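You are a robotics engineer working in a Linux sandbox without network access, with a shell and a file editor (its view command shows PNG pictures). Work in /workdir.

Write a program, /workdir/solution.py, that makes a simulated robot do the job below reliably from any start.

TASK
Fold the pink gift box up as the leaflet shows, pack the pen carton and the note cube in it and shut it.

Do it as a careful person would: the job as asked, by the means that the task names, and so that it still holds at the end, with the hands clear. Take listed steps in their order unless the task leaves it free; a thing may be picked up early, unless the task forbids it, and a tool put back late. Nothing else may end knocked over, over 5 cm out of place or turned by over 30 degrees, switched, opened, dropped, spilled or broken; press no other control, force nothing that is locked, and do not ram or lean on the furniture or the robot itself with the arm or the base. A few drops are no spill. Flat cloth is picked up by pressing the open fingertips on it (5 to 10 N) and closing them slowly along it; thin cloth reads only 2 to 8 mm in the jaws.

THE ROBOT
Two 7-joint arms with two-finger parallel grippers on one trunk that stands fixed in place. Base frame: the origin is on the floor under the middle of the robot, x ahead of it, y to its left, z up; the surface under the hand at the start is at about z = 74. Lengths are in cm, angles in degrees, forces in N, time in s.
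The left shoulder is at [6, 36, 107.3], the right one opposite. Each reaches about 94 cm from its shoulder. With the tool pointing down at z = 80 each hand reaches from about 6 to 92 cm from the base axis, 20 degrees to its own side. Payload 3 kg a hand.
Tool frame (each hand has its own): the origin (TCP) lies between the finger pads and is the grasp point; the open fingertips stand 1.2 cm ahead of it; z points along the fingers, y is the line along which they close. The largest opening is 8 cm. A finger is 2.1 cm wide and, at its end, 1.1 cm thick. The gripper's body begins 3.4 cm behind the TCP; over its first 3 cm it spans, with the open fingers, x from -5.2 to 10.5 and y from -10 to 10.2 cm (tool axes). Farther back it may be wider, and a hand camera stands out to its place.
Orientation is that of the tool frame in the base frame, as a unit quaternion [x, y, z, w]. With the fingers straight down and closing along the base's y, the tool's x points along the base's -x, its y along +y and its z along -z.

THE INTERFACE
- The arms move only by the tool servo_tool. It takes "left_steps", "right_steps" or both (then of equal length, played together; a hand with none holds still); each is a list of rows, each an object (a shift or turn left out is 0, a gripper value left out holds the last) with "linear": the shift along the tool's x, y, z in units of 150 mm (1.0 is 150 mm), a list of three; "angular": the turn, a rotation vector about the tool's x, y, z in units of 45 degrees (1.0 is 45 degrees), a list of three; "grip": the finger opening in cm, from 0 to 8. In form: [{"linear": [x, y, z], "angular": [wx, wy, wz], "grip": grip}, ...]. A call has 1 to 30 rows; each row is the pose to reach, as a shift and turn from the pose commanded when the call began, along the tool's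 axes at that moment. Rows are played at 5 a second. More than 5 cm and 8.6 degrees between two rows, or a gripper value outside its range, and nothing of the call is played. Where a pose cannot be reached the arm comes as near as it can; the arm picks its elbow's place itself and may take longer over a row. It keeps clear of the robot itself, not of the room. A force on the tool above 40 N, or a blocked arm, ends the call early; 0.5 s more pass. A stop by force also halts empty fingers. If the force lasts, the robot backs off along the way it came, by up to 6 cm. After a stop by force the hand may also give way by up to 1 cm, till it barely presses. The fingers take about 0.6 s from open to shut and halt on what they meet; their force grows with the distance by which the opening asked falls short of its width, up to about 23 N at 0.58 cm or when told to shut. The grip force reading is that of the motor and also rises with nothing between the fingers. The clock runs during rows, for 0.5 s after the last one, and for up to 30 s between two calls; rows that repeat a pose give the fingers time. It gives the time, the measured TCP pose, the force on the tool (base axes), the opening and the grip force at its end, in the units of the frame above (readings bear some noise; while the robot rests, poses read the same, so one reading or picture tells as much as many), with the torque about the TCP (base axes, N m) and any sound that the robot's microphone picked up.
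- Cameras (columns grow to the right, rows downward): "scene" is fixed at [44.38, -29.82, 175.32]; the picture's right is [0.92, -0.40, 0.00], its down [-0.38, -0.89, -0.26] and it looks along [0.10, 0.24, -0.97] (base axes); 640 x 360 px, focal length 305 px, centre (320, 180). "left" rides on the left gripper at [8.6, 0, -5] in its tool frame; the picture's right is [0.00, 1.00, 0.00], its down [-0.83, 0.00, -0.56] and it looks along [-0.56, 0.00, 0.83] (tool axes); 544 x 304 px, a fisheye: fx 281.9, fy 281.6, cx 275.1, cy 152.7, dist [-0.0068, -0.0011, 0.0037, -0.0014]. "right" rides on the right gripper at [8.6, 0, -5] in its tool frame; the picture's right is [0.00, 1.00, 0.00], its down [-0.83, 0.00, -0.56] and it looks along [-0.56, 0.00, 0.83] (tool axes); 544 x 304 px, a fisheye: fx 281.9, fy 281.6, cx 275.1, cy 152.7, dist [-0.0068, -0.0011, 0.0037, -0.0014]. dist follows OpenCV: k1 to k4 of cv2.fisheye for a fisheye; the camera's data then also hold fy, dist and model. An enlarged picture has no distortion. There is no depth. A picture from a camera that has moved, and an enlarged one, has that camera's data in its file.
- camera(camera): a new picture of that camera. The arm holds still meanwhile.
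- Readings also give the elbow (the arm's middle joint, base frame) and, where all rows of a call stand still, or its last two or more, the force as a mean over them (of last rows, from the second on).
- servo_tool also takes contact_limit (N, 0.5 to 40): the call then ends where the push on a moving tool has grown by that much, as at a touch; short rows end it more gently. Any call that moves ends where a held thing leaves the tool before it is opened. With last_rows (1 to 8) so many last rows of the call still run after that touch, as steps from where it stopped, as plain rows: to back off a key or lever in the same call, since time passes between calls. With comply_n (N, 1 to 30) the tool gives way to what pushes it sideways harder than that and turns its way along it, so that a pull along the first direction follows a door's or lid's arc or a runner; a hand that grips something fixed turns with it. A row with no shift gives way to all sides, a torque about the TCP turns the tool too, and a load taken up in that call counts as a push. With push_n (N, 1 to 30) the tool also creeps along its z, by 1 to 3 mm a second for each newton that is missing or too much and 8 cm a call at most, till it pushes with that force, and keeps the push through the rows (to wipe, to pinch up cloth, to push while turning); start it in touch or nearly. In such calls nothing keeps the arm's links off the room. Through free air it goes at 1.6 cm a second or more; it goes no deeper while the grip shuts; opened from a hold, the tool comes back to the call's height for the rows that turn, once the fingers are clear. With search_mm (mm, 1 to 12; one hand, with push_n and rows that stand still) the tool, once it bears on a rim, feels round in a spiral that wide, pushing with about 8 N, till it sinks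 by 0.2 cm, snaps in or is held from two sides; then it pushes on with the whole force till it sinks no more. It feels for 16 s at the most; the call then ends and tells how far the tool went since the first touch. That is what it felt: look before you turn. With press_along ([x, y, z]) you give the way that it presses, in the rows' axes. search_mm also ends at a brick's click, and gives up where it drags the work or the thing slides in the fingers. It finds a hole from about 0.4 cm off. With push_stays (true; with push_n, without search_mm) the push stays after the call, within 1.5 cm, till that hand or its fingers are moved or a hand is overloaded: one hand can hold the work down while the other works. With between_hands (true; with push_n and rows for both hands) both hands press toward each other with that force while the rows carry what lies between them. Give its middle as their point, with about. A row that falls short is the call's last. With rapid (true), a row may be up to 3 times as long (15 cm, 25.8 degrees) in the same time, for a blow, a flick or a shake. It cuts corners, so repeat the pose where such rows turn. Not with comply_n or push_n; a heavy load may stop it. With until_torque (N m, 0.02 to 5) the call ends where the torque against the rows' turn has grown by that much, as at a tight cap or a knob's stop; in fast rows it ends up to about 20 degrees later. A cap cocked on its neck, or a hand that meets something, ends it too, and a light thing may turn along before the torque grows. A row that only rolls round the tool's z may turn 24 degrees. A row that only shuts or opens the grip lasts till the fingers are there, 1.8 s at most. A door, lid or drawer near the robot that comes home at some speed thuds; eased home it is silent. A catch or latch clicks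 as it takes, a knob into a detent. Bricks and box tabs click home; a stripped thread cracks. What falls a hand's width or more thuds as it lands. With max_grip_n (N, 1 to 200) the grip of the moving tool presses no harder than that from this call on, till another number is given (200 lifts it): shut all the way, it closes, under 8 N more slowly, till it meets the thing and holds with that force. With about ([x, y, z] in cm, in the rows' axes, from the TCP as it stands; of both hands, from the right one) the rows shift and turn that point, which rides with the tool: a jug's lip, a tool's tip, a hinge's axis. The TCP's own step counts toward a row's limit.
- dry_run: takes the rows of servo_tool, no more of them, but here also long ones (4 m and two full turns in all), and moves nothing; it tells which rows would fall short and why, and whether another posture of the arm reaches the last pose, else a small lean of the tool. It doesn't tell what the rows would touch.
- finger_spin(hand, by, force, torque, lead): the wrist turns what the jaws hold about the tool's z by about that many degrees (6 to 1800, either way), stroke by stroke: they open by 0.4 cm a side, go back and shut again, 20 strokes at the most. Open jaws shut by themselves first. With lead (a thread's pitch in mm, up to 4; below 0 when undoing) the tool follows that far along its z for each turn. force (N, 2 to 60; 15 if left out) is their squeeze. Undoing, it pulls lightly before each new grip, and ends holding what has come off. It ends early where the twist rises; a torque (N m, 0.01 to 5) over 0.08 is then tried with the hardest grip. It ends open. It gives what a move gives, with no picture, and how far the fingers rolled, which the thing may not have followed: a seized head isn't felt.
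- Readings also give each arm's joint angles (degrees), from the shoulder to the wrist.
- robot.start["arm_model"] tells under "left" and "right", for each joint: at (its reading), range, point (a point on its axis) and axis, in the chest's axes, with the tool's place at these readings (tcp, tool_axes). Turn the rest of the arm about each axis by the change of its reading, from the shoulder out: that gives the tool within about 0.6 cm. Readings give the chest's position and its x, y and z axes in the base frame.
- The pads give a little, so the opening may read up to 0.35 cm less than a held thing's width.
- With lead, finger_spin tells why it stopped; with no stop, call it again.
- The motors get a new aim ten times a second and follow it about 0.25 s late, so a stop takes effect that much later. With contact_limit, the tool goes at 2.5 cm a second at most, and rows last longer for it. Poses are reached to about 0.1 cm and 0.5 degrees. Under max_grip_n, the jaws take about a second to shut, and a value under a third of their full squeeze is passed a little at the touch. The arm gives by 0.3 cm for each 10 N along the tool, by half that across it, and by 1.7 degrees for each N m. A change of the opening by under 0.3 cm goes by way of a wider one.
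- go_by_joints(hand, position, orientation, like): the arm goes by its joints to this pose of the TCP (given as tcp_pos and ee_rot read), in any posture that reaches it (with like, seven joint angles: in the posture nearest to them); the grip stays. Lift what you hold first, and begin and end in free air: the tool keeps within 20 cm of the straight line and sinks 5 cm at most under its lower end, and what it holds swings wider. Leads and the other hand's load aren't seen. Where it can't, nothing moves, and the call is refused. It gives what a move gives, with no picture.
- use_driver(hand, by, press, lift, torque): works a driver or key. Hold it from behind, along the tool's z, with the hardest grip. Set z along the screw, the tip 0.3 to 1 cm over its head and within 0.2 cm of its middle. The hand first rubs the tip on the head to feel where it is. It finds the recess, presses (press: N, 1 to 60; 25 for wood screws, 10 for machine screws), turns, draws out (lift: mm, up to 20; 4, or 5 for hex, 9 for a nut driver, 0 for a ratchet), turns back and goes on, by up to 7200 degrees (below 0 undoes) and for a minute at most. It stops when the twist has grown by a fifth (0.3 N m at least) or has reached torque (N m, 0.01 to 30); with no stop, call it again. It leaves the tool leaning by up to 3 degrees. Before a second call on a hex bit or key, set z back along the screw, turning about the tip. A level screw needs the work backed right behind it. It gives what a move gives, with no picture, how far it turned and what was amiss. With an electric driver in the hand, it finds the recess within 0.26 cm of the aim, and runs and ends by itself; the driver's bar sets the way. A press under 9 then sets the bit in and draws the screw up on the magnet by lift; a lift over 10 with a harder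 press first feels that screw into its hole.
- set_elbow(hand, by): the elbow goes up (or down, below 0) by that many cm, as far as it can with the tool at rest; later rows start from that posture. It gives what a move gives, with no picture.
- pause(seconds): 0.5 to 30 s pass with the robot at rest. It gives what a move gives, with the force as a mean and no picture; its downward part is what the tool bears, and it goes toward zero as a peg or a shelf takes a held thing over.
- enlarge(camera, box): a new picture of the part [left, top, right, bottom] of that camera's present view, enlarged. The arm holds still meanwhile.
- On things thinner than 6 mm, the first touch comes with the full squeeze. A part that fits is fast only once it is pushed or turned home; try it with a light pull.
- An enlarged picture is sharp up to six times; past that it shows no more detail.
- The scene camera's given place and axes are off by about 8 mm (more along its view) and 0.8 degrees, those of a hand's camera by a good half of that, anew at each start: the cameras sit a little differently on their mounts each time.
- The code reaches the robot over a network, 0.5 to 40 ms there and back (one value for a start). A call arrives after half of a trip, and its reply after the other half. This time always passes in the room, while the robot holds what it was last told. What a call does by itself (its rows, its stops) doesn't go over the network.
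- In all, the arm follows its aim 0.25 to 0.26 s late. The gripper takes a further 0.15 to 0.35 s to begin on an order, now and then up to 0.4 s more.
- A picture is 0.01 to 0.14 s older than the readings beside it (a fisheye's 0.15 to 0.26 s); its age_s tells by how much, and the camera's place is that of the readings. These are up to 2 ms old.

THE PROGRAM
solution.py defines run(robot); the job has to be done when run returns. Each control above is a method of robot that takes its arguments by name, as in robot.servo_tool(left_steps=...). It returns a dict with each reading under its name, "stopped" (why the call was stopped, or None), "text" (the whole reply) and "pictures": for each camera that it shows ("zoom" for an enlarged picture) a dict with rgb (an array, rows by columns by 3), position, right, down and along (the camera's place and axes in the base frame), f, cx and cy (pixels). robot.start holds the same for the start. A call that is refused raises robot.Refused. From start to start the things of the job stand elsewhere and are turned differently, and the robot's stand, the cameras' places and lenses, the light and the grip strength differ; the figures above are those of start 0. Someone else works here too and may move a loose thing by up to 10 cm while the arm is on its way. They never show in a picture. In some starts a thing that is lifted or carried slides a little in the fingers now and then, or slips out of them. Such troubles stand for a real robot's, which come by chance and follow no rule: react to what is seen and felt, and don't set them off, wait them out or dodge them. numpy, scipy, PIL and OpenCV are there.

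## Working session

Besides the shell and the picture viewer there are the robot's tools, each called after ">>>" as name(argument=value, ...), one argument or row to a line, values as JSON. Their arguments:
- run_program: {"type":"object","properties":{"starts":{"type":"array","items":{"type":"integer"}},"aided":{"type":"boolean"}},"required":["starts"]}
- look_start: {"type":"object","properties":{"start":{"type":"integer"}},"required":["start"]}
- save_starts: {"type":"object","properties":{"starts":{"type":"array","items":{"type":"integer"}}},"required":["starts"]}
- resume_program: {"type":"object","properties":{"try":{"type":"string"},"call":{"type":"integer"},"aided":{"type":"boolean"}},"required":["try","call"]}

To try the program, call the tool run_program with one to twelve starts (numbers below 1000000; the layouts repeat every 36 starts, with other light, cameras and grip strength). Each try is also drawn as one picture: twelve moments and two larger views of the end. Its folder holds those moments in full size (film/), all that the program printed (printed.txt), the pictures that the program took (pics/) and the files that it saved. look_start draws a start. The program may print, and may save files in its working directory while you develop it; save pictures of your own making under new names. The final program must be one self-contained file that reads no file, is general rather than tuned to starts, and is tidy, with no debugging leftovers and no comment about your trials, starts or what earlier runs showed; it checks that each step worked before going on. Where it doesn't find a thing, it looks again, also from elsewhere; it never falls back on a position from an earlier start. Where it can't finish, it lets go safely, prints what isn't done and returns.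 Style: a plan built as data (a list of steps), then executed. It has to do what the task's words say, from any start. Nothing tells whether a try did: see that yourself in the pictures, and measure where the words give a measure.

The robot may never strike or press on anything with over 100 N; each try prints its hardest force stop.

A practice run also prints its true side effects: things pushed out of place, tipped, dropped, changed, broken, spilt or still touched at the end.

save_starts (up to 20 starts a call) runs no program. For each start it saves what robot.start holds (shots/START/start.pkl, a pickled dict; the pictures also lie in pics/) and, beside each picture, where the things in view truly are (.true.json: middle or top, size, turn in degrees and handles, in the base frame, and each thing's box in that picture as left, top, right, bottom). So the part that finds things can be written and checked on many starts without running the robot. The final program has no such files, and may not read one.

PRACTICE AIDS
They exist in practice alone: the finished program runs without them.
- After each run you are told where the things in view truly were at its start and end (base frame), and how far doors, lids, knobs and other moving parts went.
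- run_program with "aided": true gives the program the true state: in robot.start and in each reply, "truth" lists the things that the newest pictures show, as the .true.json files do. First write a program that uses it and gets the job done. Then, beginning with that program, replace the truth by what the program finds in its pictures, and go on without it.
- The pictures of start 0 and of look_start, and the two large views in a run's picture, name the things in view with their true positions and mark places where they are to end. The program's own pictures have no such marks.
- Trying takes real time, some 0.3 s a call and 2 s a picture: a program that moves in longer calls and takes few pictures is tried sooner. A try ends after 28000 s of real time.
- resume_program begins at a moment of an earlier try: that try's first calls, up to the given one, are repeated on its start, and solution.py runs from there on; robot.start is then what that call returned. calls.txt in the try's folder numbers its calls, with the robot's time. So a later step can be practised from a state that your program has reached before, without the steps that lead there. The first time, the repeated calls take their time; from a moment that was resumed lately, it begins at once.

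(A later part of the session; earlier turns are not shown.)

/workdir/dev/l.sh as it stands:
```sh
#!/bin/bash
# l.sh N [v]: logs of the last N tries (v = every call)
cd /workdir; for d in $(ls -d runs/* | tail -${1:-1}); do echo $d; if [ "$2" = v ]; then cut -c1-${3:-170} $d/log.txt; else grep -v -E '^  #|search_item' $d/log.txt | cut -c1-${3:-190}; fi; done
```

>>> run_program(
  starts=[0,26,30],
  aided=true,
)

```text
start 0: the program ran to its end; ended at 196 s after 86 calls; force stops 0; side effects: none; picture: runs/054_start0/film.png
truly, at the start (base frame, cm): pink gift box middle [61.7, -3.5, 74.1], turned -118.0 degrees; pen carton middle [63.6, 27.4, 74.8], turned -48.0 degrees; pink gift box inside top [62.0, -3.7, 74.3], turned -118.0 degrees; note cube middle [65.5, -44.6, 75.2], turned 3.0 degrees; pink gift box right inner wall middle [52.8, -20.0, 74.1], turned to 0.0 degrees (shut 90.0, open 0.0); pink gift box right wall top middle [54.2, -17.3, 74.1], turned to 0.0 degrees (shut 90.0, open 0.0); pink gift box right outer wall middle [55.7, -14.6, 74.1], turned to -0.0 degrees (shut 90.0, open 0.0); pink gift box right back ear middle [63.4, -18.2, 74.1], turned to 0.0 degrees (shut 90.0, open 0.0); pink gift box right front ear middle [48.4, -10.1, 74.1], turned to -0.0 degrees (shut 90.0, open 0.0); pink gift box right lid wing middle [71.8, -21.1, 74.1], turned to 0.0 degrees (shut 90.0, open 0.0); pink gift box left inner wall middle [70.6, 13.0, 74.1], turned to 0.0 degrees (shut 90.0, open 0.0); pink gift box left wall top middle [69.1, 10.3, 74.1], turned to 0.0 degrees (shut 90.0, open 0.0); pink gift box back wall middle [69.3, -7.6, 74.1], turned to -0.0 degrees (shut 90.0, open 0.0); pink gift box left front ear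 middle [59.9, 11.2, 74.1], turned to -0.0 degrees (shut 90.0, open 0.0); pink gift box left outer wall middle [67.7, 7.6, 74.1], turned to -0.0 degrees (shut 90.0, open 0.0); pink gift box front wall middle [54.1, 0.6, 74.1], turned to 0.0 degrees (shut 90.0, open 0.0)
truly, at the end (base frame, cm): pink gift box middle [55.4, -0.3, 74.2], turned -89.0 degrees; pen carton middle [78.7, 27.5, 74.8], turned 0.0 degrees; pink gift box inside top [55.8, -0.3, 74.3], turned -89.0 degrees; note cube middle [65.5, -44.6, 75.2], turned 3.0 degrees; pink gift box left lid wing middle [63.0, 10.5, 85.4], turned to 0.6 degrees (shut 90.0, open 0.0); pink gift box right lid wing middle [63.3, -10.9, 85.4], turned to 0.1 degrees (shut 90.0, open 0.0); pink gift box right inner wall middle [55.6, -19.0, 74.1], turned to 0.3 degrees (shut 90.0, open 0.0); pink gift box right front ear middle [49.2, -12.4, 76.7], turned to -1.1 degrees (shut 90.0, open 0.0); pink gift box left inner wall middle [55.2, 18.5, 74.2], turned to 0.0 degrees (shut 90.0, open 0.0); pink gift box left front ear middle [48.9, 11.8, 76.7], turned to -1.1 degrees (shut 90.0, open 0.0); pink gift box right wall top middle [55.5, -16.0, 74.2], turned to -0.3 degrees (shut 90.0, open 0.0); pink gift box left wall top middle [55.2, 15.4, 74.2], turned to 0.0 degrees (shut 90.0, open 0.0); pink gift box left back ear middle [61.7, 11.9, 76.7], turned to -1.2 degrees (shut 90.0, open 0.0); pink gift box right outer wall middle [55.5, -12.9, 74.2], turned to 0.0 degrees (shut 90.0, open 0.0); pink gift box right back ear middle [61.9, -12.3, 76.7], turned to -1.2 degrees (shut 90.0, open 0.0); pink gift box left outer wall middle [55.2, 12.3, 74.1], turned to 0.0 degrees (shut 90.0, open 0.0)
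truly, parts that move: pink gift box right inner wall turns from 90 (shut) to 0 (open) degrees: 0 at the start, 0 to 0.3 on the way, 0.3 at the end; pink gift box right wall top turns from 90 (shut) to 0 (open) degrees: 0 at the start, -0.3 to 0.1 on the way, -0.3 at the end; pink gift box right outer wall turns from 90 (shut) to 0 (open) degrees: -0 at the start, -0 to 0.2 on the way, 0 at the end; pink gift box right back ear turns from 90 (shut) to 0 (open) degrees: 0 at the start, -4.6 to 0.2 on the way, -1.2 at the end; pink gift box right front ear turns from 90 (shut) to 0 (open) degrees: -0 at the start, -9 to -0 on the way, -1.1 at the end; pink gift box right lid wing turns from 90 (shut) to 0 (open) degrees: 0 at the start, 0 to 0.1 on the way, 0.1 at the end; pink gift box left inner wall turns from 90 (shut) to 0 (open) degrees: 0 at the start, 0 to 0 on the way, 0 at the end; pink gift box left wall top turns from 90 (shut) to 0 (open) degrees: 0 at the start, 0 to 0 on the way, 0 at the end

start 26: the program ran to its end; ended at 151 s after 72 calls; force stops 0; side effects: desk set front is still touched; desk set back is still touched; picture: runs/054_start26/film.png
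truly, at the start (base frame, cm): pink gift box middle [59.4, 6.9, 74.1], turned 140.0 degrees; pen carton middle [58.6, 30.9, 74.8], turned -163.0 degrees; pink gift box inside top [59.1, 6.6, 74.3], turned 140.0 degrees; note cube middle [59.0, -22.6, 75.2], turned 39.0 degrees; pink gift box right front ear middle [55.6, 21.2, 74.1], turned to -0.0 degrees (shut 90.0, open 0.0); pink gift box left lid wing middle [56.5, -13.2, 74.1], turned to 0.0 degrees (shut 90.0, open 0.0); pink gift box right inner wall middle [45.1, 18.9, 74.1], turned to 0.0 degrees (shut 90.0, open 0.0); pink gift box right wall top middle [47.4, 17.0, 74.1], turned to 0.0 degrees (shut 90.0, open 0.0); pink gift box right outer wall middle [49.7, 15.0, 74.1], turned to -0.0 degrees (shut 90.0, open 0.0); pink gift box lid middle [48.4, -6.2, 74.1], turned to -0.0 degrees (shut 90.0, open 0.0); pink gift box left back ear middle [63.2, -7.4, 74.1], turned to 0.0 degrees (shut 90.0, open 0.0); pink gift box tuck flap middle [43.2, -12.5, 74.1], turned to -0.0 degrees (shut 90.0, open 0.0); pink gift box back wall middle [53.8, 0.3, 74.1], turned to -0.0 degrees (shut 90.0, open 0.0); pink gift box front wall middle [64.9, 13.5, 74.1], turned to 0.0 degrees (shut 90.0, open 0.0); pink gift box left outer wall middle [69.1, -1.2, 74.1], turned to -0.0 degrees (shut 90.0, open 0.0); pink gift box left wall top middle [71.4, -3.2, 74.1], turned to 0.0 degrees (shut 90.0, open 0.0)
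truly, at the end (base frame, cm): pink gift box middle [48.2, 0.0, 78.0], turned -90.0 degrees; pen carton middle [71.2, 30.4, 74.8], turned -180.0 degrees; pink gift box inside top [48.6, 0.0, 77.9], turned -90.0 degrees; note cube middle [66.1, -29.4, 75.2], turned 0.0 degrees; pink gift box right front ear middle [43.4, -12.1, 83.9], turned to 0.0 degrees (shut 90.0, open 0.0); pink gift box back wall middle [55.9, 0.0, 74.4], turned to 27.4 degrees (shut 90.0, open 0.0); pink gift box left back ear middle [55.7, 12.1, 74.5], turned to 0.3 degrees (shut 90.0, open 0.0); pink gift box front wall middle [43.4, 0.0, 84.0], turned to 58.0 degrees (shut 90.0, open 0.0); pink gift box left lid wing middle [64.5, 10.7, 74.2], turned to 0.9 degrees (shut 90.0, open 0.0); pink gift box right outer wall middle [48.3, -12.6, 78.0], turned to 0.2 degrees (shut 90.0, open 0.0); pink gift box lid middle [64.3, 0.0, 74.1], turned to 6.2 degrees (shut 90.0, open 0.0); pink gift box left outer wall middle [48.2, 12.6, 78.0], turned to 0.3 degrees (shut 90.0, open 0.0); pink gift box right wall top middle [48.3, -15.7, 78.0], turned to -0.0 degrees (shut 90.0, open 0.0); pink gift box left wall top middle [48.2, 15.6, 78.0], turned to -0.1 degrees (shut 90.0, open 0.0); pink gift box right inner wall middle [48.3, -18.8, 78.0], turned to -0.0 degrees (shut 90.0, open 0.0); pink gift box left inner wall middle [48.2, 18.7, 78.0], turned to 0.1 degrees (shut 90.0, open 0.0)
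truly, parts that move: pink gift box right front ear turns from 90 (shut) to 0 (open) degrees: -0 at the start, -0 to -0 on the way, 0 at the end; pink gift box left lid wing turns from 90 (shut) to 0 (open) degrees: 0 at the start, 0 to 0.9 on the way, 0.9 at the end; pink gift box right inner wall turns from 90 (shut) to 0 (open) degrees: 0 at the start, 0 to 0 on the way, -0 at the end; pink gift box right wall top turns from 90 (shut) to 0 (open) degrees: 0 at the start, 0 to 0 on the way, -0 at the end; pink gift box right outer wall turns from 90 (shut) to 0 (open) degrees: -0 at the start, -0 to 0.2 on the way, 0.2 at the end; pink gift box lid turns from 90 (shut) to 0 (open) degrees: -0 at the start, -0.1 to 6.2 on the way, 6.2 at the end; pink gift box left back ear turns from 90 (shut) to 0 (open) degrees: 0 at the start, 0 to 0.3 on the way, 0.3 at the end; pink gift box tuck flap turns from 90 (shut) to 0 (open) degrees: -0 at the start, -0 to 0.1 on the way, 0.1 at the end
FAILED bend the back crease a pose is out of the arm's reach

start 30: the program ran to its end; ended at 40 s after 21 calls; force stops 0; side effects: none; picture: runs/054_start30/film.png
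truly, at the start (base frame, cm): pink gift box middle [39.9, 9.7, 74.1], turned -99.0 degrees; pen carton middle [51.0, 39.9, 74.8], turned 87.0 degrees; pink gift box inside top [40.3, 9.6, 74.3], turned -99.0 degrees; note cube middle [50.2, -28.3, 75.2], turned -79.0 degrees; pink gift box left inner wall middle [42.7, 28.2, 74.1], turned to 0.0 degrees (shut 90.0, open 0.0); pink gift box left wall top middle [42.2, 25.2, 74.1], turned to 0.0 degrees (shut 90.0, open 0.0); pink gift box right lid wing middle [55.4, -3.5, 74.1], turned to 0.0 degrees (shut 90.0, open 0.0); pink gift box left back ear middle [50.1, 20.4, 74.1], turned to 0.0 degrees (shut 90.0, open 0.0); pink gift box left outer wall middle [41.8, 22.2, 74.1], turned to -0.0 degrees (shut 90.0, open 0.0); pink gift box right back ear middle [46.5, -3.5, 74.1], turned to 0.0 degrees (shut 90.0, open 0.0); pink gift box left lid wing middle [58.6, 17.7, 74.1], turned to 0.0 degrees (shut 90.0, open 0.0); pink gift box left front ear middle [33.3, 22.9, 74.1], turned to -0.0 degrees (shut 90.0, open 0.0); pink gift box right inner wall middle [37.1, -8.8, 74.1], turned to 0.0 degrees (shut 90.0, open 0.0); pink gift box right wall top middle [37.6, -5.8, 74.1], turned to 0.0 degrees (shut 90.0, open 0.0); pink gift box right outer wall middle [38.0, -2.8, 74.1], turned to -0.0 degrees (shut 90.0, open 0.0); pink gift box lid middle [56.9, 7.1, 74.1], turned to -0.0 degrees (shut 90.0, open 0.0)
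truly, at the end (base frame, cm): pink gift box middle [39.9, 9.7, 74.1], turned -99.0 degrees; pen carton middle [64.6, 40.0, 74.8], turned 91.0 degrees; pink gift box inside top [40.3, 9.6, 74.3], turned -99.0 degrees; note cube middle [50.2, -28.3, 75.2], turned -79.0 degrees; pink gift box right wall top middle [37.6, -5.8, 74.1], turned to 0.0 degrees (shut 90.0, open 0.0); pink gift box right inner wall middle [37.1, -8.8, 74.1], turned to 0.0 degrees (shut 90.0, open 0.0); pink gift box right back ear middle [46.5, -3.5, 74.1], turned to 0.0 degrees (shut 90.0, open 0.0); pink gift box right outer wall middle [38.0, -2.8, 74.1], turned to -0.0 degrees (shut 90.0, open 0.0); pink gift box right front ear middle [29.7, -1.0, 74.1], turned to -0.0 degrees (shut 90.0, open 0.0); pink gift box right lid wing middle [55.4, -3.5, 74.1], turned to 0.0 degrees (shut 90.0, open 0.0); pink gift box back wall middle [48.5, 8.4, 74.1], turned to -0.0 degrees (shut 90.0, open 0.0); pink gift box lid middle [56.9, 7.1, 74.1], turned to -0.0 degrees (shut 90.0, open 0.0); pink gift box front wall middle [31.4, 11.0, 74.1], turned to 0.0 degrees (shut 90.0, open 0.0); pink gift box left lid wing middle [58.6, 17.7, 74.1], turned to 0.0 degrees (shut 90.0, open 0.0); hook ticket middle [64.2, 65.0, 77.0], turned -90.0 degrees; hook ticket middle [67.8, 65.0, 77.0], turned -90.0 degrees
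truly, parts that move: pink gift box left inner wall turns from 90 (shut) to 0 (open) degrees: 0 at the start, 0 to 0 on the way, 0 at the end; pink gift box left wall top turns from 90 (shut) to 0 (open) degrees: 0 at the start, 0 to 0 on the way, 0 at the end; pink gift box right lid wing turns from 90 (shut) to 0 (open) degrees: 0 at the start, 0 to 0 on the way, 0 at the end; pink gift box left back ear turns from 90 (shut) to 0 (open) degrees: 0 at the start, 0 to 0 on the way, 0 at the end; pink gift box left outer wall turns from 90 (shut) to 0 (open) degrees: -0 at the start, -0 to -0 on the way, -0 at the end; pink gift box right back ear turns from 90 (shut) to 0 (open) degrees: 0 at the start, 0 to 0 on the way, 0 at the end; pink gift box left lid wing turns from 90 (shut) to 0 (open) degrees: 0 at the start, 0 to 0 on the way, 0 at the end; pink gift box left front ear turns from 90 (shut) to 0 (open) degrees: -0 at the start, -0 to -0 on the way, -0 at the end
FAILED set the note cube aside there is no room for the note cube
```

```bash
cd /workdir; dev/l.sh 3
```

```text
runs/054_start0
== 0 look over the table after call 0 t=0 box(61.7, -3.5, -118.0, 0) 
    calibrate [  61.6   -3.5 -118.5] err [-0.1 -0.  -0.5] share 0.92 [ 0.21  0.2   0.37 -0.01  0.15 -0.23] [ 0.25  0.15  1.49  0.34 -0.38  0.55]
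   places [[57.6, 0.0], [55.2, 0.0], [56.8, 0.0]]
== 1 set the pen carton aside after call 10 t=10.3 box(61.7, -3.5, -118.0, 0) 
    fit_item [ 63.5  27.4 131.8] err [-0.1  0.  -0.2] share 0.81
    fit_item [78.4 27.4 -0. ] err [-0.3 -0.1 -0. ] share 0.96
== 2 set the note cube aside after call 21 t=39.3 box(61.7, -3.5, -118.0, 0) 
== 3 slide the flat box to the table's edge after call 21 t=39.3 box(61.7, -3.5, -118.0, 0) 
    fit_box [  61.8   -3.4 -118.6] err [ 0.1  0.1 -0.6] share 0.89 {}
    fit_box [ 58.1  -1.8 -95.1] err [-0.1  0.1 -0.1] share 0.95 {}
    fit_box [ 58.   -0.3 -91.3] err [ 0.   0.  -0.3] share 0.96 {}
== 4 lift the front wall after call 37 t=68.2 box(58.0, -0.3, -91.0, 0) 
    fit_box [ 58.1  -0.2 -91.3] err [-0.1  0.1 -0.3] share 0.86 {'front': 48}
== 5 bend the back crease after call 52 t=103.7 box(55.4, 0.0, -90.0, 0) fw=62
    fit_box [ 55.5  -0.1 -90.5] err [-0.1  0.  -0.5] share 0.80 {'back': 19}
== 6 stand the front wall up after call 61 t=121.8 box(55.6, -0.1, -90.0, 0) bw=19 fw=61
== 7 stand the back wall up after call 74 t=157.2 box(55.7, -0.3, -90.0, 0) fw=82 lfe=-1 rfe=-1
    fit_box [ 55.3  -0.3 -89.5] err [-0.1  0.  -0.5] share 0.92 {'front': 79, 'back': 78, 'lid': 4}
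== END 86 194.7 box(55.4, -0.3, -89.0, 0) lbe=-1 lfe=-1 llw=1 rbe=-1 rfe=-1
runs/054_start26
== 0 look over the table after call 0 t=0 box(59.4, 6.9, 140.0, 0) 
    calibrate [ 59.5   6.8 139.9] err [ 0.1 -0.1 -0.1] share 0.97 [-0.1   0.04 -0.21  0.55 -0.15  0.08] [ 0.3  -0.6   0.4   0.06 -0.14  0.09]
   places [[47.6, 0.0], [47.0, 0.0], [50.0, 0.0]]
== 1 set the pen carton aside after call 10 t=10.1 box(59.4, 6.9, 140.0, 0) 
    fit_item [58.9 30.8 16.6] err [ 0.3 -0.1 -0.4] share 0.89
    fit_item [71.3 30.2 -0.3] err [ 0.1 -0.2 -0.3] share 0.99
== 2 set the note cube aside after call 21 t=37.6 box(59.4, 6.9, 140.0, 0) 
    fit_item [ 59.1 -22.4  38.6] err [ 0.1  0.2 -0.4] share 0.71
    fit_item [ 66.3 -29.3   0.1] err [0.2 0.1 0.1] share 0.74
== 3 slide the flat box to the table's edge after call 32 t=52.8 box(59.4, 6.9, 140.0, 0) 
    fit_box [ 59.4   6.9 140.1] err [-0.   0.   0.1] share 0.73 {}
    fit_box [ 49.6   0.1 -92.1] err [ 0.1 -0.  -0.1] share 0.96 {}
    fit_box [ 48.2   0.1 -91.8] err [0.1 0.  0.2] share 0.93 {}
== 4 lift the front wall after call 52 t=107.0 box(48.1, 0.1, -92.0, 0) 
    fit_box [ 48.2   0.1 -91.7] err [-0.1 -0.   0.3] share 0.91 {'front': 46}
== 5 bend the back crease after call 67 t=142.4 box(47.1, 0.1, -90.0, 1) bw=1 fw=61
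! #72 r[ 7.5 -3.6  9.7] F[ 2.  0. -3.] g0.29 J[ -6  16  41 142 -20  29 -39] right hand out of reach, approached as far as the arm can: row 9 (row 9: the arm would meet the other arm; short b
FAILED 5 bend the back crease Failed("a pose is out of the arm's reach") 
runs/054_start30
== 0 look over the table after call 0 t=0 box(39.9, 9.7, -99.0, 0) 
    calibrate [ 39.9   9.7 -98.7] err [-0.  -0.   0.3] share 0.95 [-0.04 -0.25  0.98 -0.25  0.35  0.5 ] [ 0.24 -0.    0.64  0.01  0.14  0.39]
   places [[36.2, 6.0], [41.5, 6.0], [48.5, 6.0]]
== 1 set the pen carton aside after call 10 t=10.2 box(39.9, 9.7, -99.0, 0) 
    fit_item [50.9 39.9 86.9] err [-0.1  0.  -0.1] share 0.97
    fit_item [64.5 40.  90.5] err [-0.1 -0.  -0.5] share 0.97
== 2 set the note cube aside after call 21 t=39.7 box(39.9, 9.7, -99.0, 0) 
FAILED 2 set the note cube aside Failed('there is no room for the note cube') 
```

```bash
cd /workdir; ls; ls src dev; wc -l src/*.py; cat src/a_model.py src/b_vision.py
```

```text
__pycache__
dev
pics
runs
shots
solution.py
src
start0
dev:
b.sh
geo.py
ik.py
l.sh
lib0.py
mk.sh
res.py
show.py
st1.py
tail.py
util.py

src:
a_model.py
b_vision.py
c_arms.py
d_job.py
e_fold.py
z_plan.py
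  135 src/a_model.py
  184 src/b_vision.py
  154 src/c_arms.py
  270 src/d_job.py
  306 src/e_fold.py
   40 src/z_plan.py
 1089 total
"""Fold the flat gift box, pack the pen carton and the note cube, and shut the lid.

Lengths are in cm and angles in degrees. The box frame has its origin on the table under the
middle of the box floor, u toward the right side wall, v toward the lid and z up. A hand and
the side of the box that it works on share a sign: LEFT is -1 and RIGHT is +1.
"""
from collections import namedtuple

import cv2
import numpy as np
from scipy import ndimage
from scipy.optimize import least_squares
from scipy.spatial.transform import Rotation

LEFT, RIGHT = -1, 1
SIDES = (LEFT, RIGHT)
NAME = {LEFT: "left", RIGHT: "right"}
TABLE = 74.0
SQUARE = -90.0


class Failed(Exception):
    """A step did not have the result that the next one needs."""


def require(condition, complaint):
    if not condition:
        raise Failed(complaint)


def cos_sin(angle):
    return np.cos(np.radians(angle)), np.sin(np.radians(angle))


def about(axis, angle):
    return Rotation.from_euler(axis, angle, degrees=True)


def wrapped(angle, period=360.0):
    return (angle + period / 2) % period - period / 2


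def sweep(start, end, step):
    """Values from start to end, both included, at most step apart."""
    return np.linspace(start, end, int(np.ceil(abs(end - start) / step)) + 1)


class Place(namedtuple("Place", "x y yaw")):
    """Where a thing lies on the table."""

    def point(self, local):
        """Base coordinates of points given in the thing's own frame."""
        c, s = cos_sin(self.yaw)
        return np.asarray(local, float) @ np.array([[c, s, 0], [-s, c, 0], [0, 0, 1]]) + (self.x, self.y, TABLE)

    def local(self, point):
        c, s = cos_sin(self.yaw)
        return (np.asarray(point, float) - (self.x, self.y, TABLE)) @ np.array([[c, -s, 0], [s, c, 0], [0, 0, 1]])

    def distance(self, other):
        return np.hypot(self.x - other.x, self.y - other.y)


# ---------------------------------------------------------------- the shapes of the things

CARD = 0.3
HALF_DEPTH, HALF_WIDTH, WALL, LID = 5.9, 9.83, 5.5, 11.45


def dense(corners, step=0.7):
    """A closed outline with points at most step apart."""
    corners = np.asarray(corners, float)
    return np.vstack([np.linspace(a, b, int(np.ceil(np.linalg.norm(b - a) / step)), endpoint=False)
                      for a, b in zip(corners, np.roll(corners, -1, 0))])


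def mirrored(half):
    return half + [(-u, v) for u, v in reversed(half)]


def blank_panels():
    """Each panel's parent, a point on its crease, the crease's axis and its outline when flat."""
    panels = {
        "floor": (None, (0, 0), (1, 0), mirrored([(9.83, -5.9), (9.83, 5.9)])),
        "front": ("floor", (0, -5.9), (-1, 0), mirrored([(9.49, -5.9), (9.49, -11.4), (1.1, -11.4), (0.6, -10.5)])),
        "back": ("floor", (0, 5.9), (1, 0), mirrored([(9.49, 5.9), (9.49, 11.4)])),
        "lid": ("back", (0, 11.4), (1, 0), mirrored([(8.7, 11.4), (8.7, 22.85)])),
        "flap": ("lid", (0, 22.85), (1, 0), mirrored([(8.2, 22.85), (8.2, 26.0), (7.7, 27.2), (6.5, 27.72)])),
    }
    ear = [(9.49, 6.15), (14.9, 6.15), (14.85, 9.7), (12.4, 11.05), (9.49, 11.2)]
    sided = {
        "front ear": ("front", 9.49, [(u, -v) for u, v in ear]),
        "back ear": ("back", 9.49, ear),
        "wing": ("lid", 8.7, [(8.7, 11.6), (10.2, 12.3), (11.8, 13.9), (13.25, 16.5), (13.25, 20.6), (8.7, 22.35)]),
        "outer": ("floor", 9.83, [(9.83, -5.9), (15.33, -5.9), (15.33, 5.9), (9.83, 5.9)]),
        "rim": ("outer", 15.33, [(15.33, -5.9), (16.0, -5.6), (16.0, 5.6), (15.33, 5.9)]),
        "inner": ("rim", 16.0, [(16.0, -5.6), (21.45, -5.3), (21.45, 5.3), (16.0, 5.6)]),
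    }
    for side in SIDES:
        for name, (parent, crease, outline) in sided.items():
            parent = (parent, side) if parent in sided else parent
            panels[name, side] = (parent, (side * crease, 0), (0, -side), [(side * u, v) for u, v in outline])
    return {name: (parent, np.array([*point, 0.0]), np.array([*axis, 0.0]), np.pad(dense(outline), ((0, 0), (0, 1))))
            for name, (parent, point, axis, outline) in panels.items()}


PANELS = blank_panels()


def box_faces(place, folds, eye):
    """The outline of each panel's face that is turned to the eye, for these crease angles."""
    frames, faces = {None: (np.eye(3), np.array([0, 0, CARD / 2]))}, []
    eye = place.local(eye)
    for name, (parent, point, axis, outline) in PANELS.items():
        turn, shift = frames[parent]
        fold = cv2.Rodrigues(axis * np.radians(folds.get(name, 0.0)))[0]
        turn, shift = frames[name] = turn @ fold, shift + turn @ (point - fold @ point)
        facing = np.clip((eye - shift) @ turn[:, 2], -1, 1) * CARD / 2
        faces.append(place.point(outline @ turn.T + shift + facing * turn[:, 2]))
    return faces


def block_faces(size):
    """The six outlines of a block that stands on the table."""
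    x, y = size[0] / 2, size[1] / 2
    low = np.array([(-x, -y, 0), (x, -y, 0), (x, y, 0), (-x, y, 0)])
    high = low + (0, 0, size[2])
    sides = [[low[k - 1], low[k], high[k], high[k - 1]] for k in range(4)]
    return [dense(face, 0.4) for face in (low, high, *sides)]


Item = namedtuple("Item", "name size colour period hand")
PEN = Item("pen carton", (15.0, 4.2, 1.7), "blue", 180, LEFT)
CUBE = Item("note cube", (5.1, 5.1, 2.4), "yellow", 90, RIGHT)
ITEMS = (PEN, CUBE)


# ---------------------------------------------------------------- seeing

class View:
    """A picture with its camera. mount corrects the camera's given place and axes."""

    def __init__(self, picture, mount):
        self.picture, self.mount = picture, mount
        self.eye = np.array(picture["position"], float)
        self.axes = np.array([picture["right"], picture["down"], picture["along"]], float)
        level = np.log(cv2.GaussianBlur(picture["rgb"].astype(np.float32), (0, 0), 0.8) + 4)
        red, blue = level[..., 0] - level[..., 1], level[..., 2] - level[..., 1]
        lit = level[..., 1] > 3.0
        woody = lit & (red > 0.09) & (red < 0.35) & (blue < -0.17) & (blue > -0.5)
        wood_red, wood_blue = (np.median(red[woody]), np.median(blue[woody])) if woody.mean() > 0.03 else (0.2, -0.31)
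        red, blue = red - wood_red, blue - wood_blue
        self.pinkness, self.coolness = red + blue, -red
        self.colours = {
            "wood": lit & (abs(red) < 0.075) & (abs(blue) < 0.14),
            "pink": lit & (red + blue > 0.3) & (red > -0.02),
            "blue": lit & (red < -0.35) & (blue > 0.4),
            "yellow": lit & (red < -0.08) & (blue < -0.04),
        }

    def pixels(self, points, mount=None):
        mount = self.mount if mount is None else mount
        x, y, z = np.moveaxis(((points - self.eye) @ self.axes.T - mount[:3]) @ cv2.Rodrigues(np.radians(mount[3:]))[0], -1, 0)
        lens, radius = self.picture, np.hypot(x, y) + 1e-9
        angle = np.minimum(np.arctan2(radius, z), 1.45)
        if lens.get("model") == "fisheye":
            spread = angle * (1 + sum(k * angle ** (2 * n + 2) for n, k in enumerate(lens["dist"])))
        else:
            spread = np.tan(angle)
        return np.stack([lens["cx"] + lens["f"] * spread * x / radius,
                         lens["cy"] + lens.get("fy", lens["f"]) * spread * y / radius], -1) - 0.5

    def cover(self, faces):
        """The pixels that these faces would cover."""
        mask = np.zeros(self.pinkness.shape, np.uint8)
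        for face in faces:
            cv2.fillPoly(mask, [np.round(self.pixels(face) * 16).astype(np.int32)], 1, shift=4)
        return mask


def sample(image, pixels, outside=0.0):
    pixels = pixels.astype(np.float32)
    return cv2.remap(image.astype(np.float32), pixels[..., 0], pixels[..., 1], cv2.INTER_LINEAR, borderValue=outside)


CELL = 0.5
MAP_X, MAP_Y = np.arange(15, 110, CELL), np.arange(-80, 80, CELL)
MAP = np.stack(np.meshgrid(MAP_X, MAP_Y, indexing="ij"), -1)


def from_above(view, colour, height):
    """How much of each map cell shows this colour, were it all at that height over the table."""
    points = np.concatenate([MAP, np.full((*MAP.shape[:2], 1), TABLE + height)], -1)
    return sample(view.colours[colour], view.pixels(points))


def footprint(faces, corner=(MAP_X[0], MAP_Y[0]), shape=MAP.shape[:2]):
    """The map cells under these faces."""
    mask = np.zeros(shape, np.uint8)
    for face in faces:
        cv2.fillPoly(mask, [np.round((face[:, 1::-1] - corner[::-1]) / CELL * 16).astype(np.int32)], 1, shift=4)
    return mask


def search(evidence, faces_at, yaws, radius):
    """The place where a shape best fits a map of +1 (its colour) and -1 (bare table), and a score up to 1."""
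    cells = 2 * int(radius / CELL) + 1
    best = (-np.inf, None)
    for yaw in yaws:
        inside = footprint(faces_at(Place(0, 0, yaw)), (-radius, -radius), (cells, cells)).astype(np.float32)
        around = cv2.dilate(inside, np.ones((7, 7))) - inside
        score = cv2.filter2D(evidence, -1, 0.65 * inside / inside.sum() - 0.35 * around / around.sum(),
                             borderType=cv2.BORDER_CONSTANT)
        cell = np.unravel_index(score.argmax(), score.shape)
        if score[cell] > best[0]:
            best = (score[cell], Place(*MAP[cell], wrapped(yaw)))
    return best


def search_blank(views):
    votes = sum(from_above(view, "pink", CARD) - from_above(view, "wood", CARD) for view in views)
    return search(np.clip(votes, -1, 1), lambda place: box_faces(place, {}, (0, 0, 200)), range(0, 360, 4), 32)


def search_item(item, views, table):
    top = block_faces(item.size)[1]
    near = ndimage.binary_dilation(table, iterations=12)
    found = []
    for view in views:
        evidence = from_above(view, item.colour, item.size[2])
        evidence = cv2.morphologyEx(evidence, cv2.MORPH_CLOSE, np.ones((6, 6))) - from_above(view, "wood", item.size[2])
        found.append(search(evidence * near, lambda place: [place.point(top)], range(0, item.period, 6), 10))
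    return max(found, key=lambda hit: hit[0])


def match_outline(view, faces, image, contrast, reach):
    """For the points on the faces' joint outline: their numbers, normals, and the nearby edges in the image."""
    mask = view.cover(faces)
    outlines = [view.pixels(face) for face in faces]
    points = np.vstack(outlines)
    along = np.vstack([np.roll(line, -1, 0) - np.roll(line, 1, 0) for line in outlines])
    normals = along[:, ::-1] * (1, -1) / (np.linalg.norm(along, axis=1, keepdims=True) + 1e-9)
    probes = sample(mask, points[:, None] + normals[:, None] * np.array([-5, -2.5, 2.5, 5])[:, None], np.nan)
    behind, ahead = probes[:, :2].mean(1), probes[:, 2:].mean(1)
    numbers = np.flatnonzero(abs(behind - ahead) > 0.9)
    if not len(numbers):
        return numbers, np.zeros((0, 2)), np.zeros((0, 2)), 0
    points, normals = points[numbers], normals[numbers] * np.sign(behind - ahead)[numbers, None]
    offsets = np.arange(-reach - 2, reach + 2.1, 0.5)
    profile = sample(image, points[:, None] + normals[:, None] * offsets[:, None], np.nan)
    drop, offsets = np.nan_to_num(profile[:, :-8] - profile[:, 8:]), offsets[4:-4]
    peak = (drop * (1 - 0.25 * abs(offsets) / reach)).argmax(1)
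    height = drop[np.arange(len(peak)), peak]
    weight = np.clip(drop - height[:, None] / 2, 0, None) * (abs(offsets - offsets[peak, None]) <= 3)
    shift = (weight * offsets).sum(1) / (weight.sum(1) + 1e-9)
    good = (height > contrast) & (peak > 0) & (peak < len(offsets) - 1)
    return numbers[good], normals[good], (points + normals * shift[:, None])[good], len(numbers)


def fit_outline(views, faces_of, guess, doubt, feature, contrast, mount_of=None, reaches=(16, 10, 6, 4, 3)):
    """Shift the numbers in guess, each by about its doubt at most, till the modelled outline lies on the seen one.

    Gives the numbers and the share of the outline that then lies on an edge.
    """
    guess, doubt = np.array(guess, float), np.array(doubt, float)
    values, share = guess, 0.0

    def misses(trial):
        rows = [(trial - guess) / doubt]
        for view, (numbers, normals, edges, _) in zip(views, matches):
            pixels = view.pixels(np.vstack(faces_of(trial, view.eye))[numbers], mount_of and mount_of(trial, view))
            rows.append(((pixels - edges) * normals).sum(1))
        return np.concatenate(rows)

    for reach in reaches:
        for view in views if mount_of else ():
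            view.mount[:] = mount_of(values, view)
        matches = [match_outline(view, faces_of(values, view.eye), getattr(view, feature), contrast, reach) for view in views]
        result = least_squares(misses, values, loss="cauchy", f_scale=reach / 4, x_scale=doubt, max_nfev=8)
        values = result.x
        share = (abs(result.fun[len(guess):]) < 1.5).sum() / max(20, sum(match[3] for match in matches))
    return values, share


def fit_item(item, place, views, lift=0.0):
    faces = [face + (0, 0, lift) for face in block_faces(item.size)]
    values, share = fit_outline(views, lambda v, eye: [Place(*v).point(face) for face in faces],
                                place, (2, 2, 10), "coolness", 0.06)
    return Place(*values), share


def fit_box(place, folds, loose, views):
    """The box's place and crease angles; loose gives the creases to measure, with their doubts."""
    def folds_of(values):
        return {**folds, **dict(zip(loose, values[3:]))}

    values, share = fit_outline(views, lambda v, eye: box_faces(Place(*v[:3]), folds_of(v), eye),
                                [*place, *(folds.get(name, 0) for name in loose)], [1, 1, 3, *loose.values()],
                                "pinkness", 0.18)
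    return Place(*values[:3]), folds_of(values), share


def calibrate(place, views, mounts):
    """Find the flat blank's place together with the two hand cameras' mounts."""
    def mount_of(values, view):
        return values[3:9] if view.mount is mounts[LEFT] else values[9:]

    values, share = fit_outline(views, lambda v, eye: box_faces(Place(*v[:3]), {}, eye),
                                [*place, *np.zeros(12)], [2, 2, 5] + [0.5, 0.5, 0.9, 0.5, 0.5, 0.5] * 2, "pinkness", 0.18, mount_of)
    mounts[LEFT][:], mounts[RIGHT][:] = values[3:9], values[9:]
    return Place(*values[:3]), share


def table_top(views, things):
    """The map cells of bare table, counting those under the given footprints, in one piece."""
    wood = np.max([from_above(view, "wood", 0) for view in views], 0) > 0.5
    wood = ndimage.binary_opening(wood, np.ones((3, 3)))
    pieces, _ = ndimage.label(wood | ndimage.binary_dilation(things, iterations=4))
    return ndimage.binary_fill_holes(pieces == np.bincount(pieces[things]).argmax())
```

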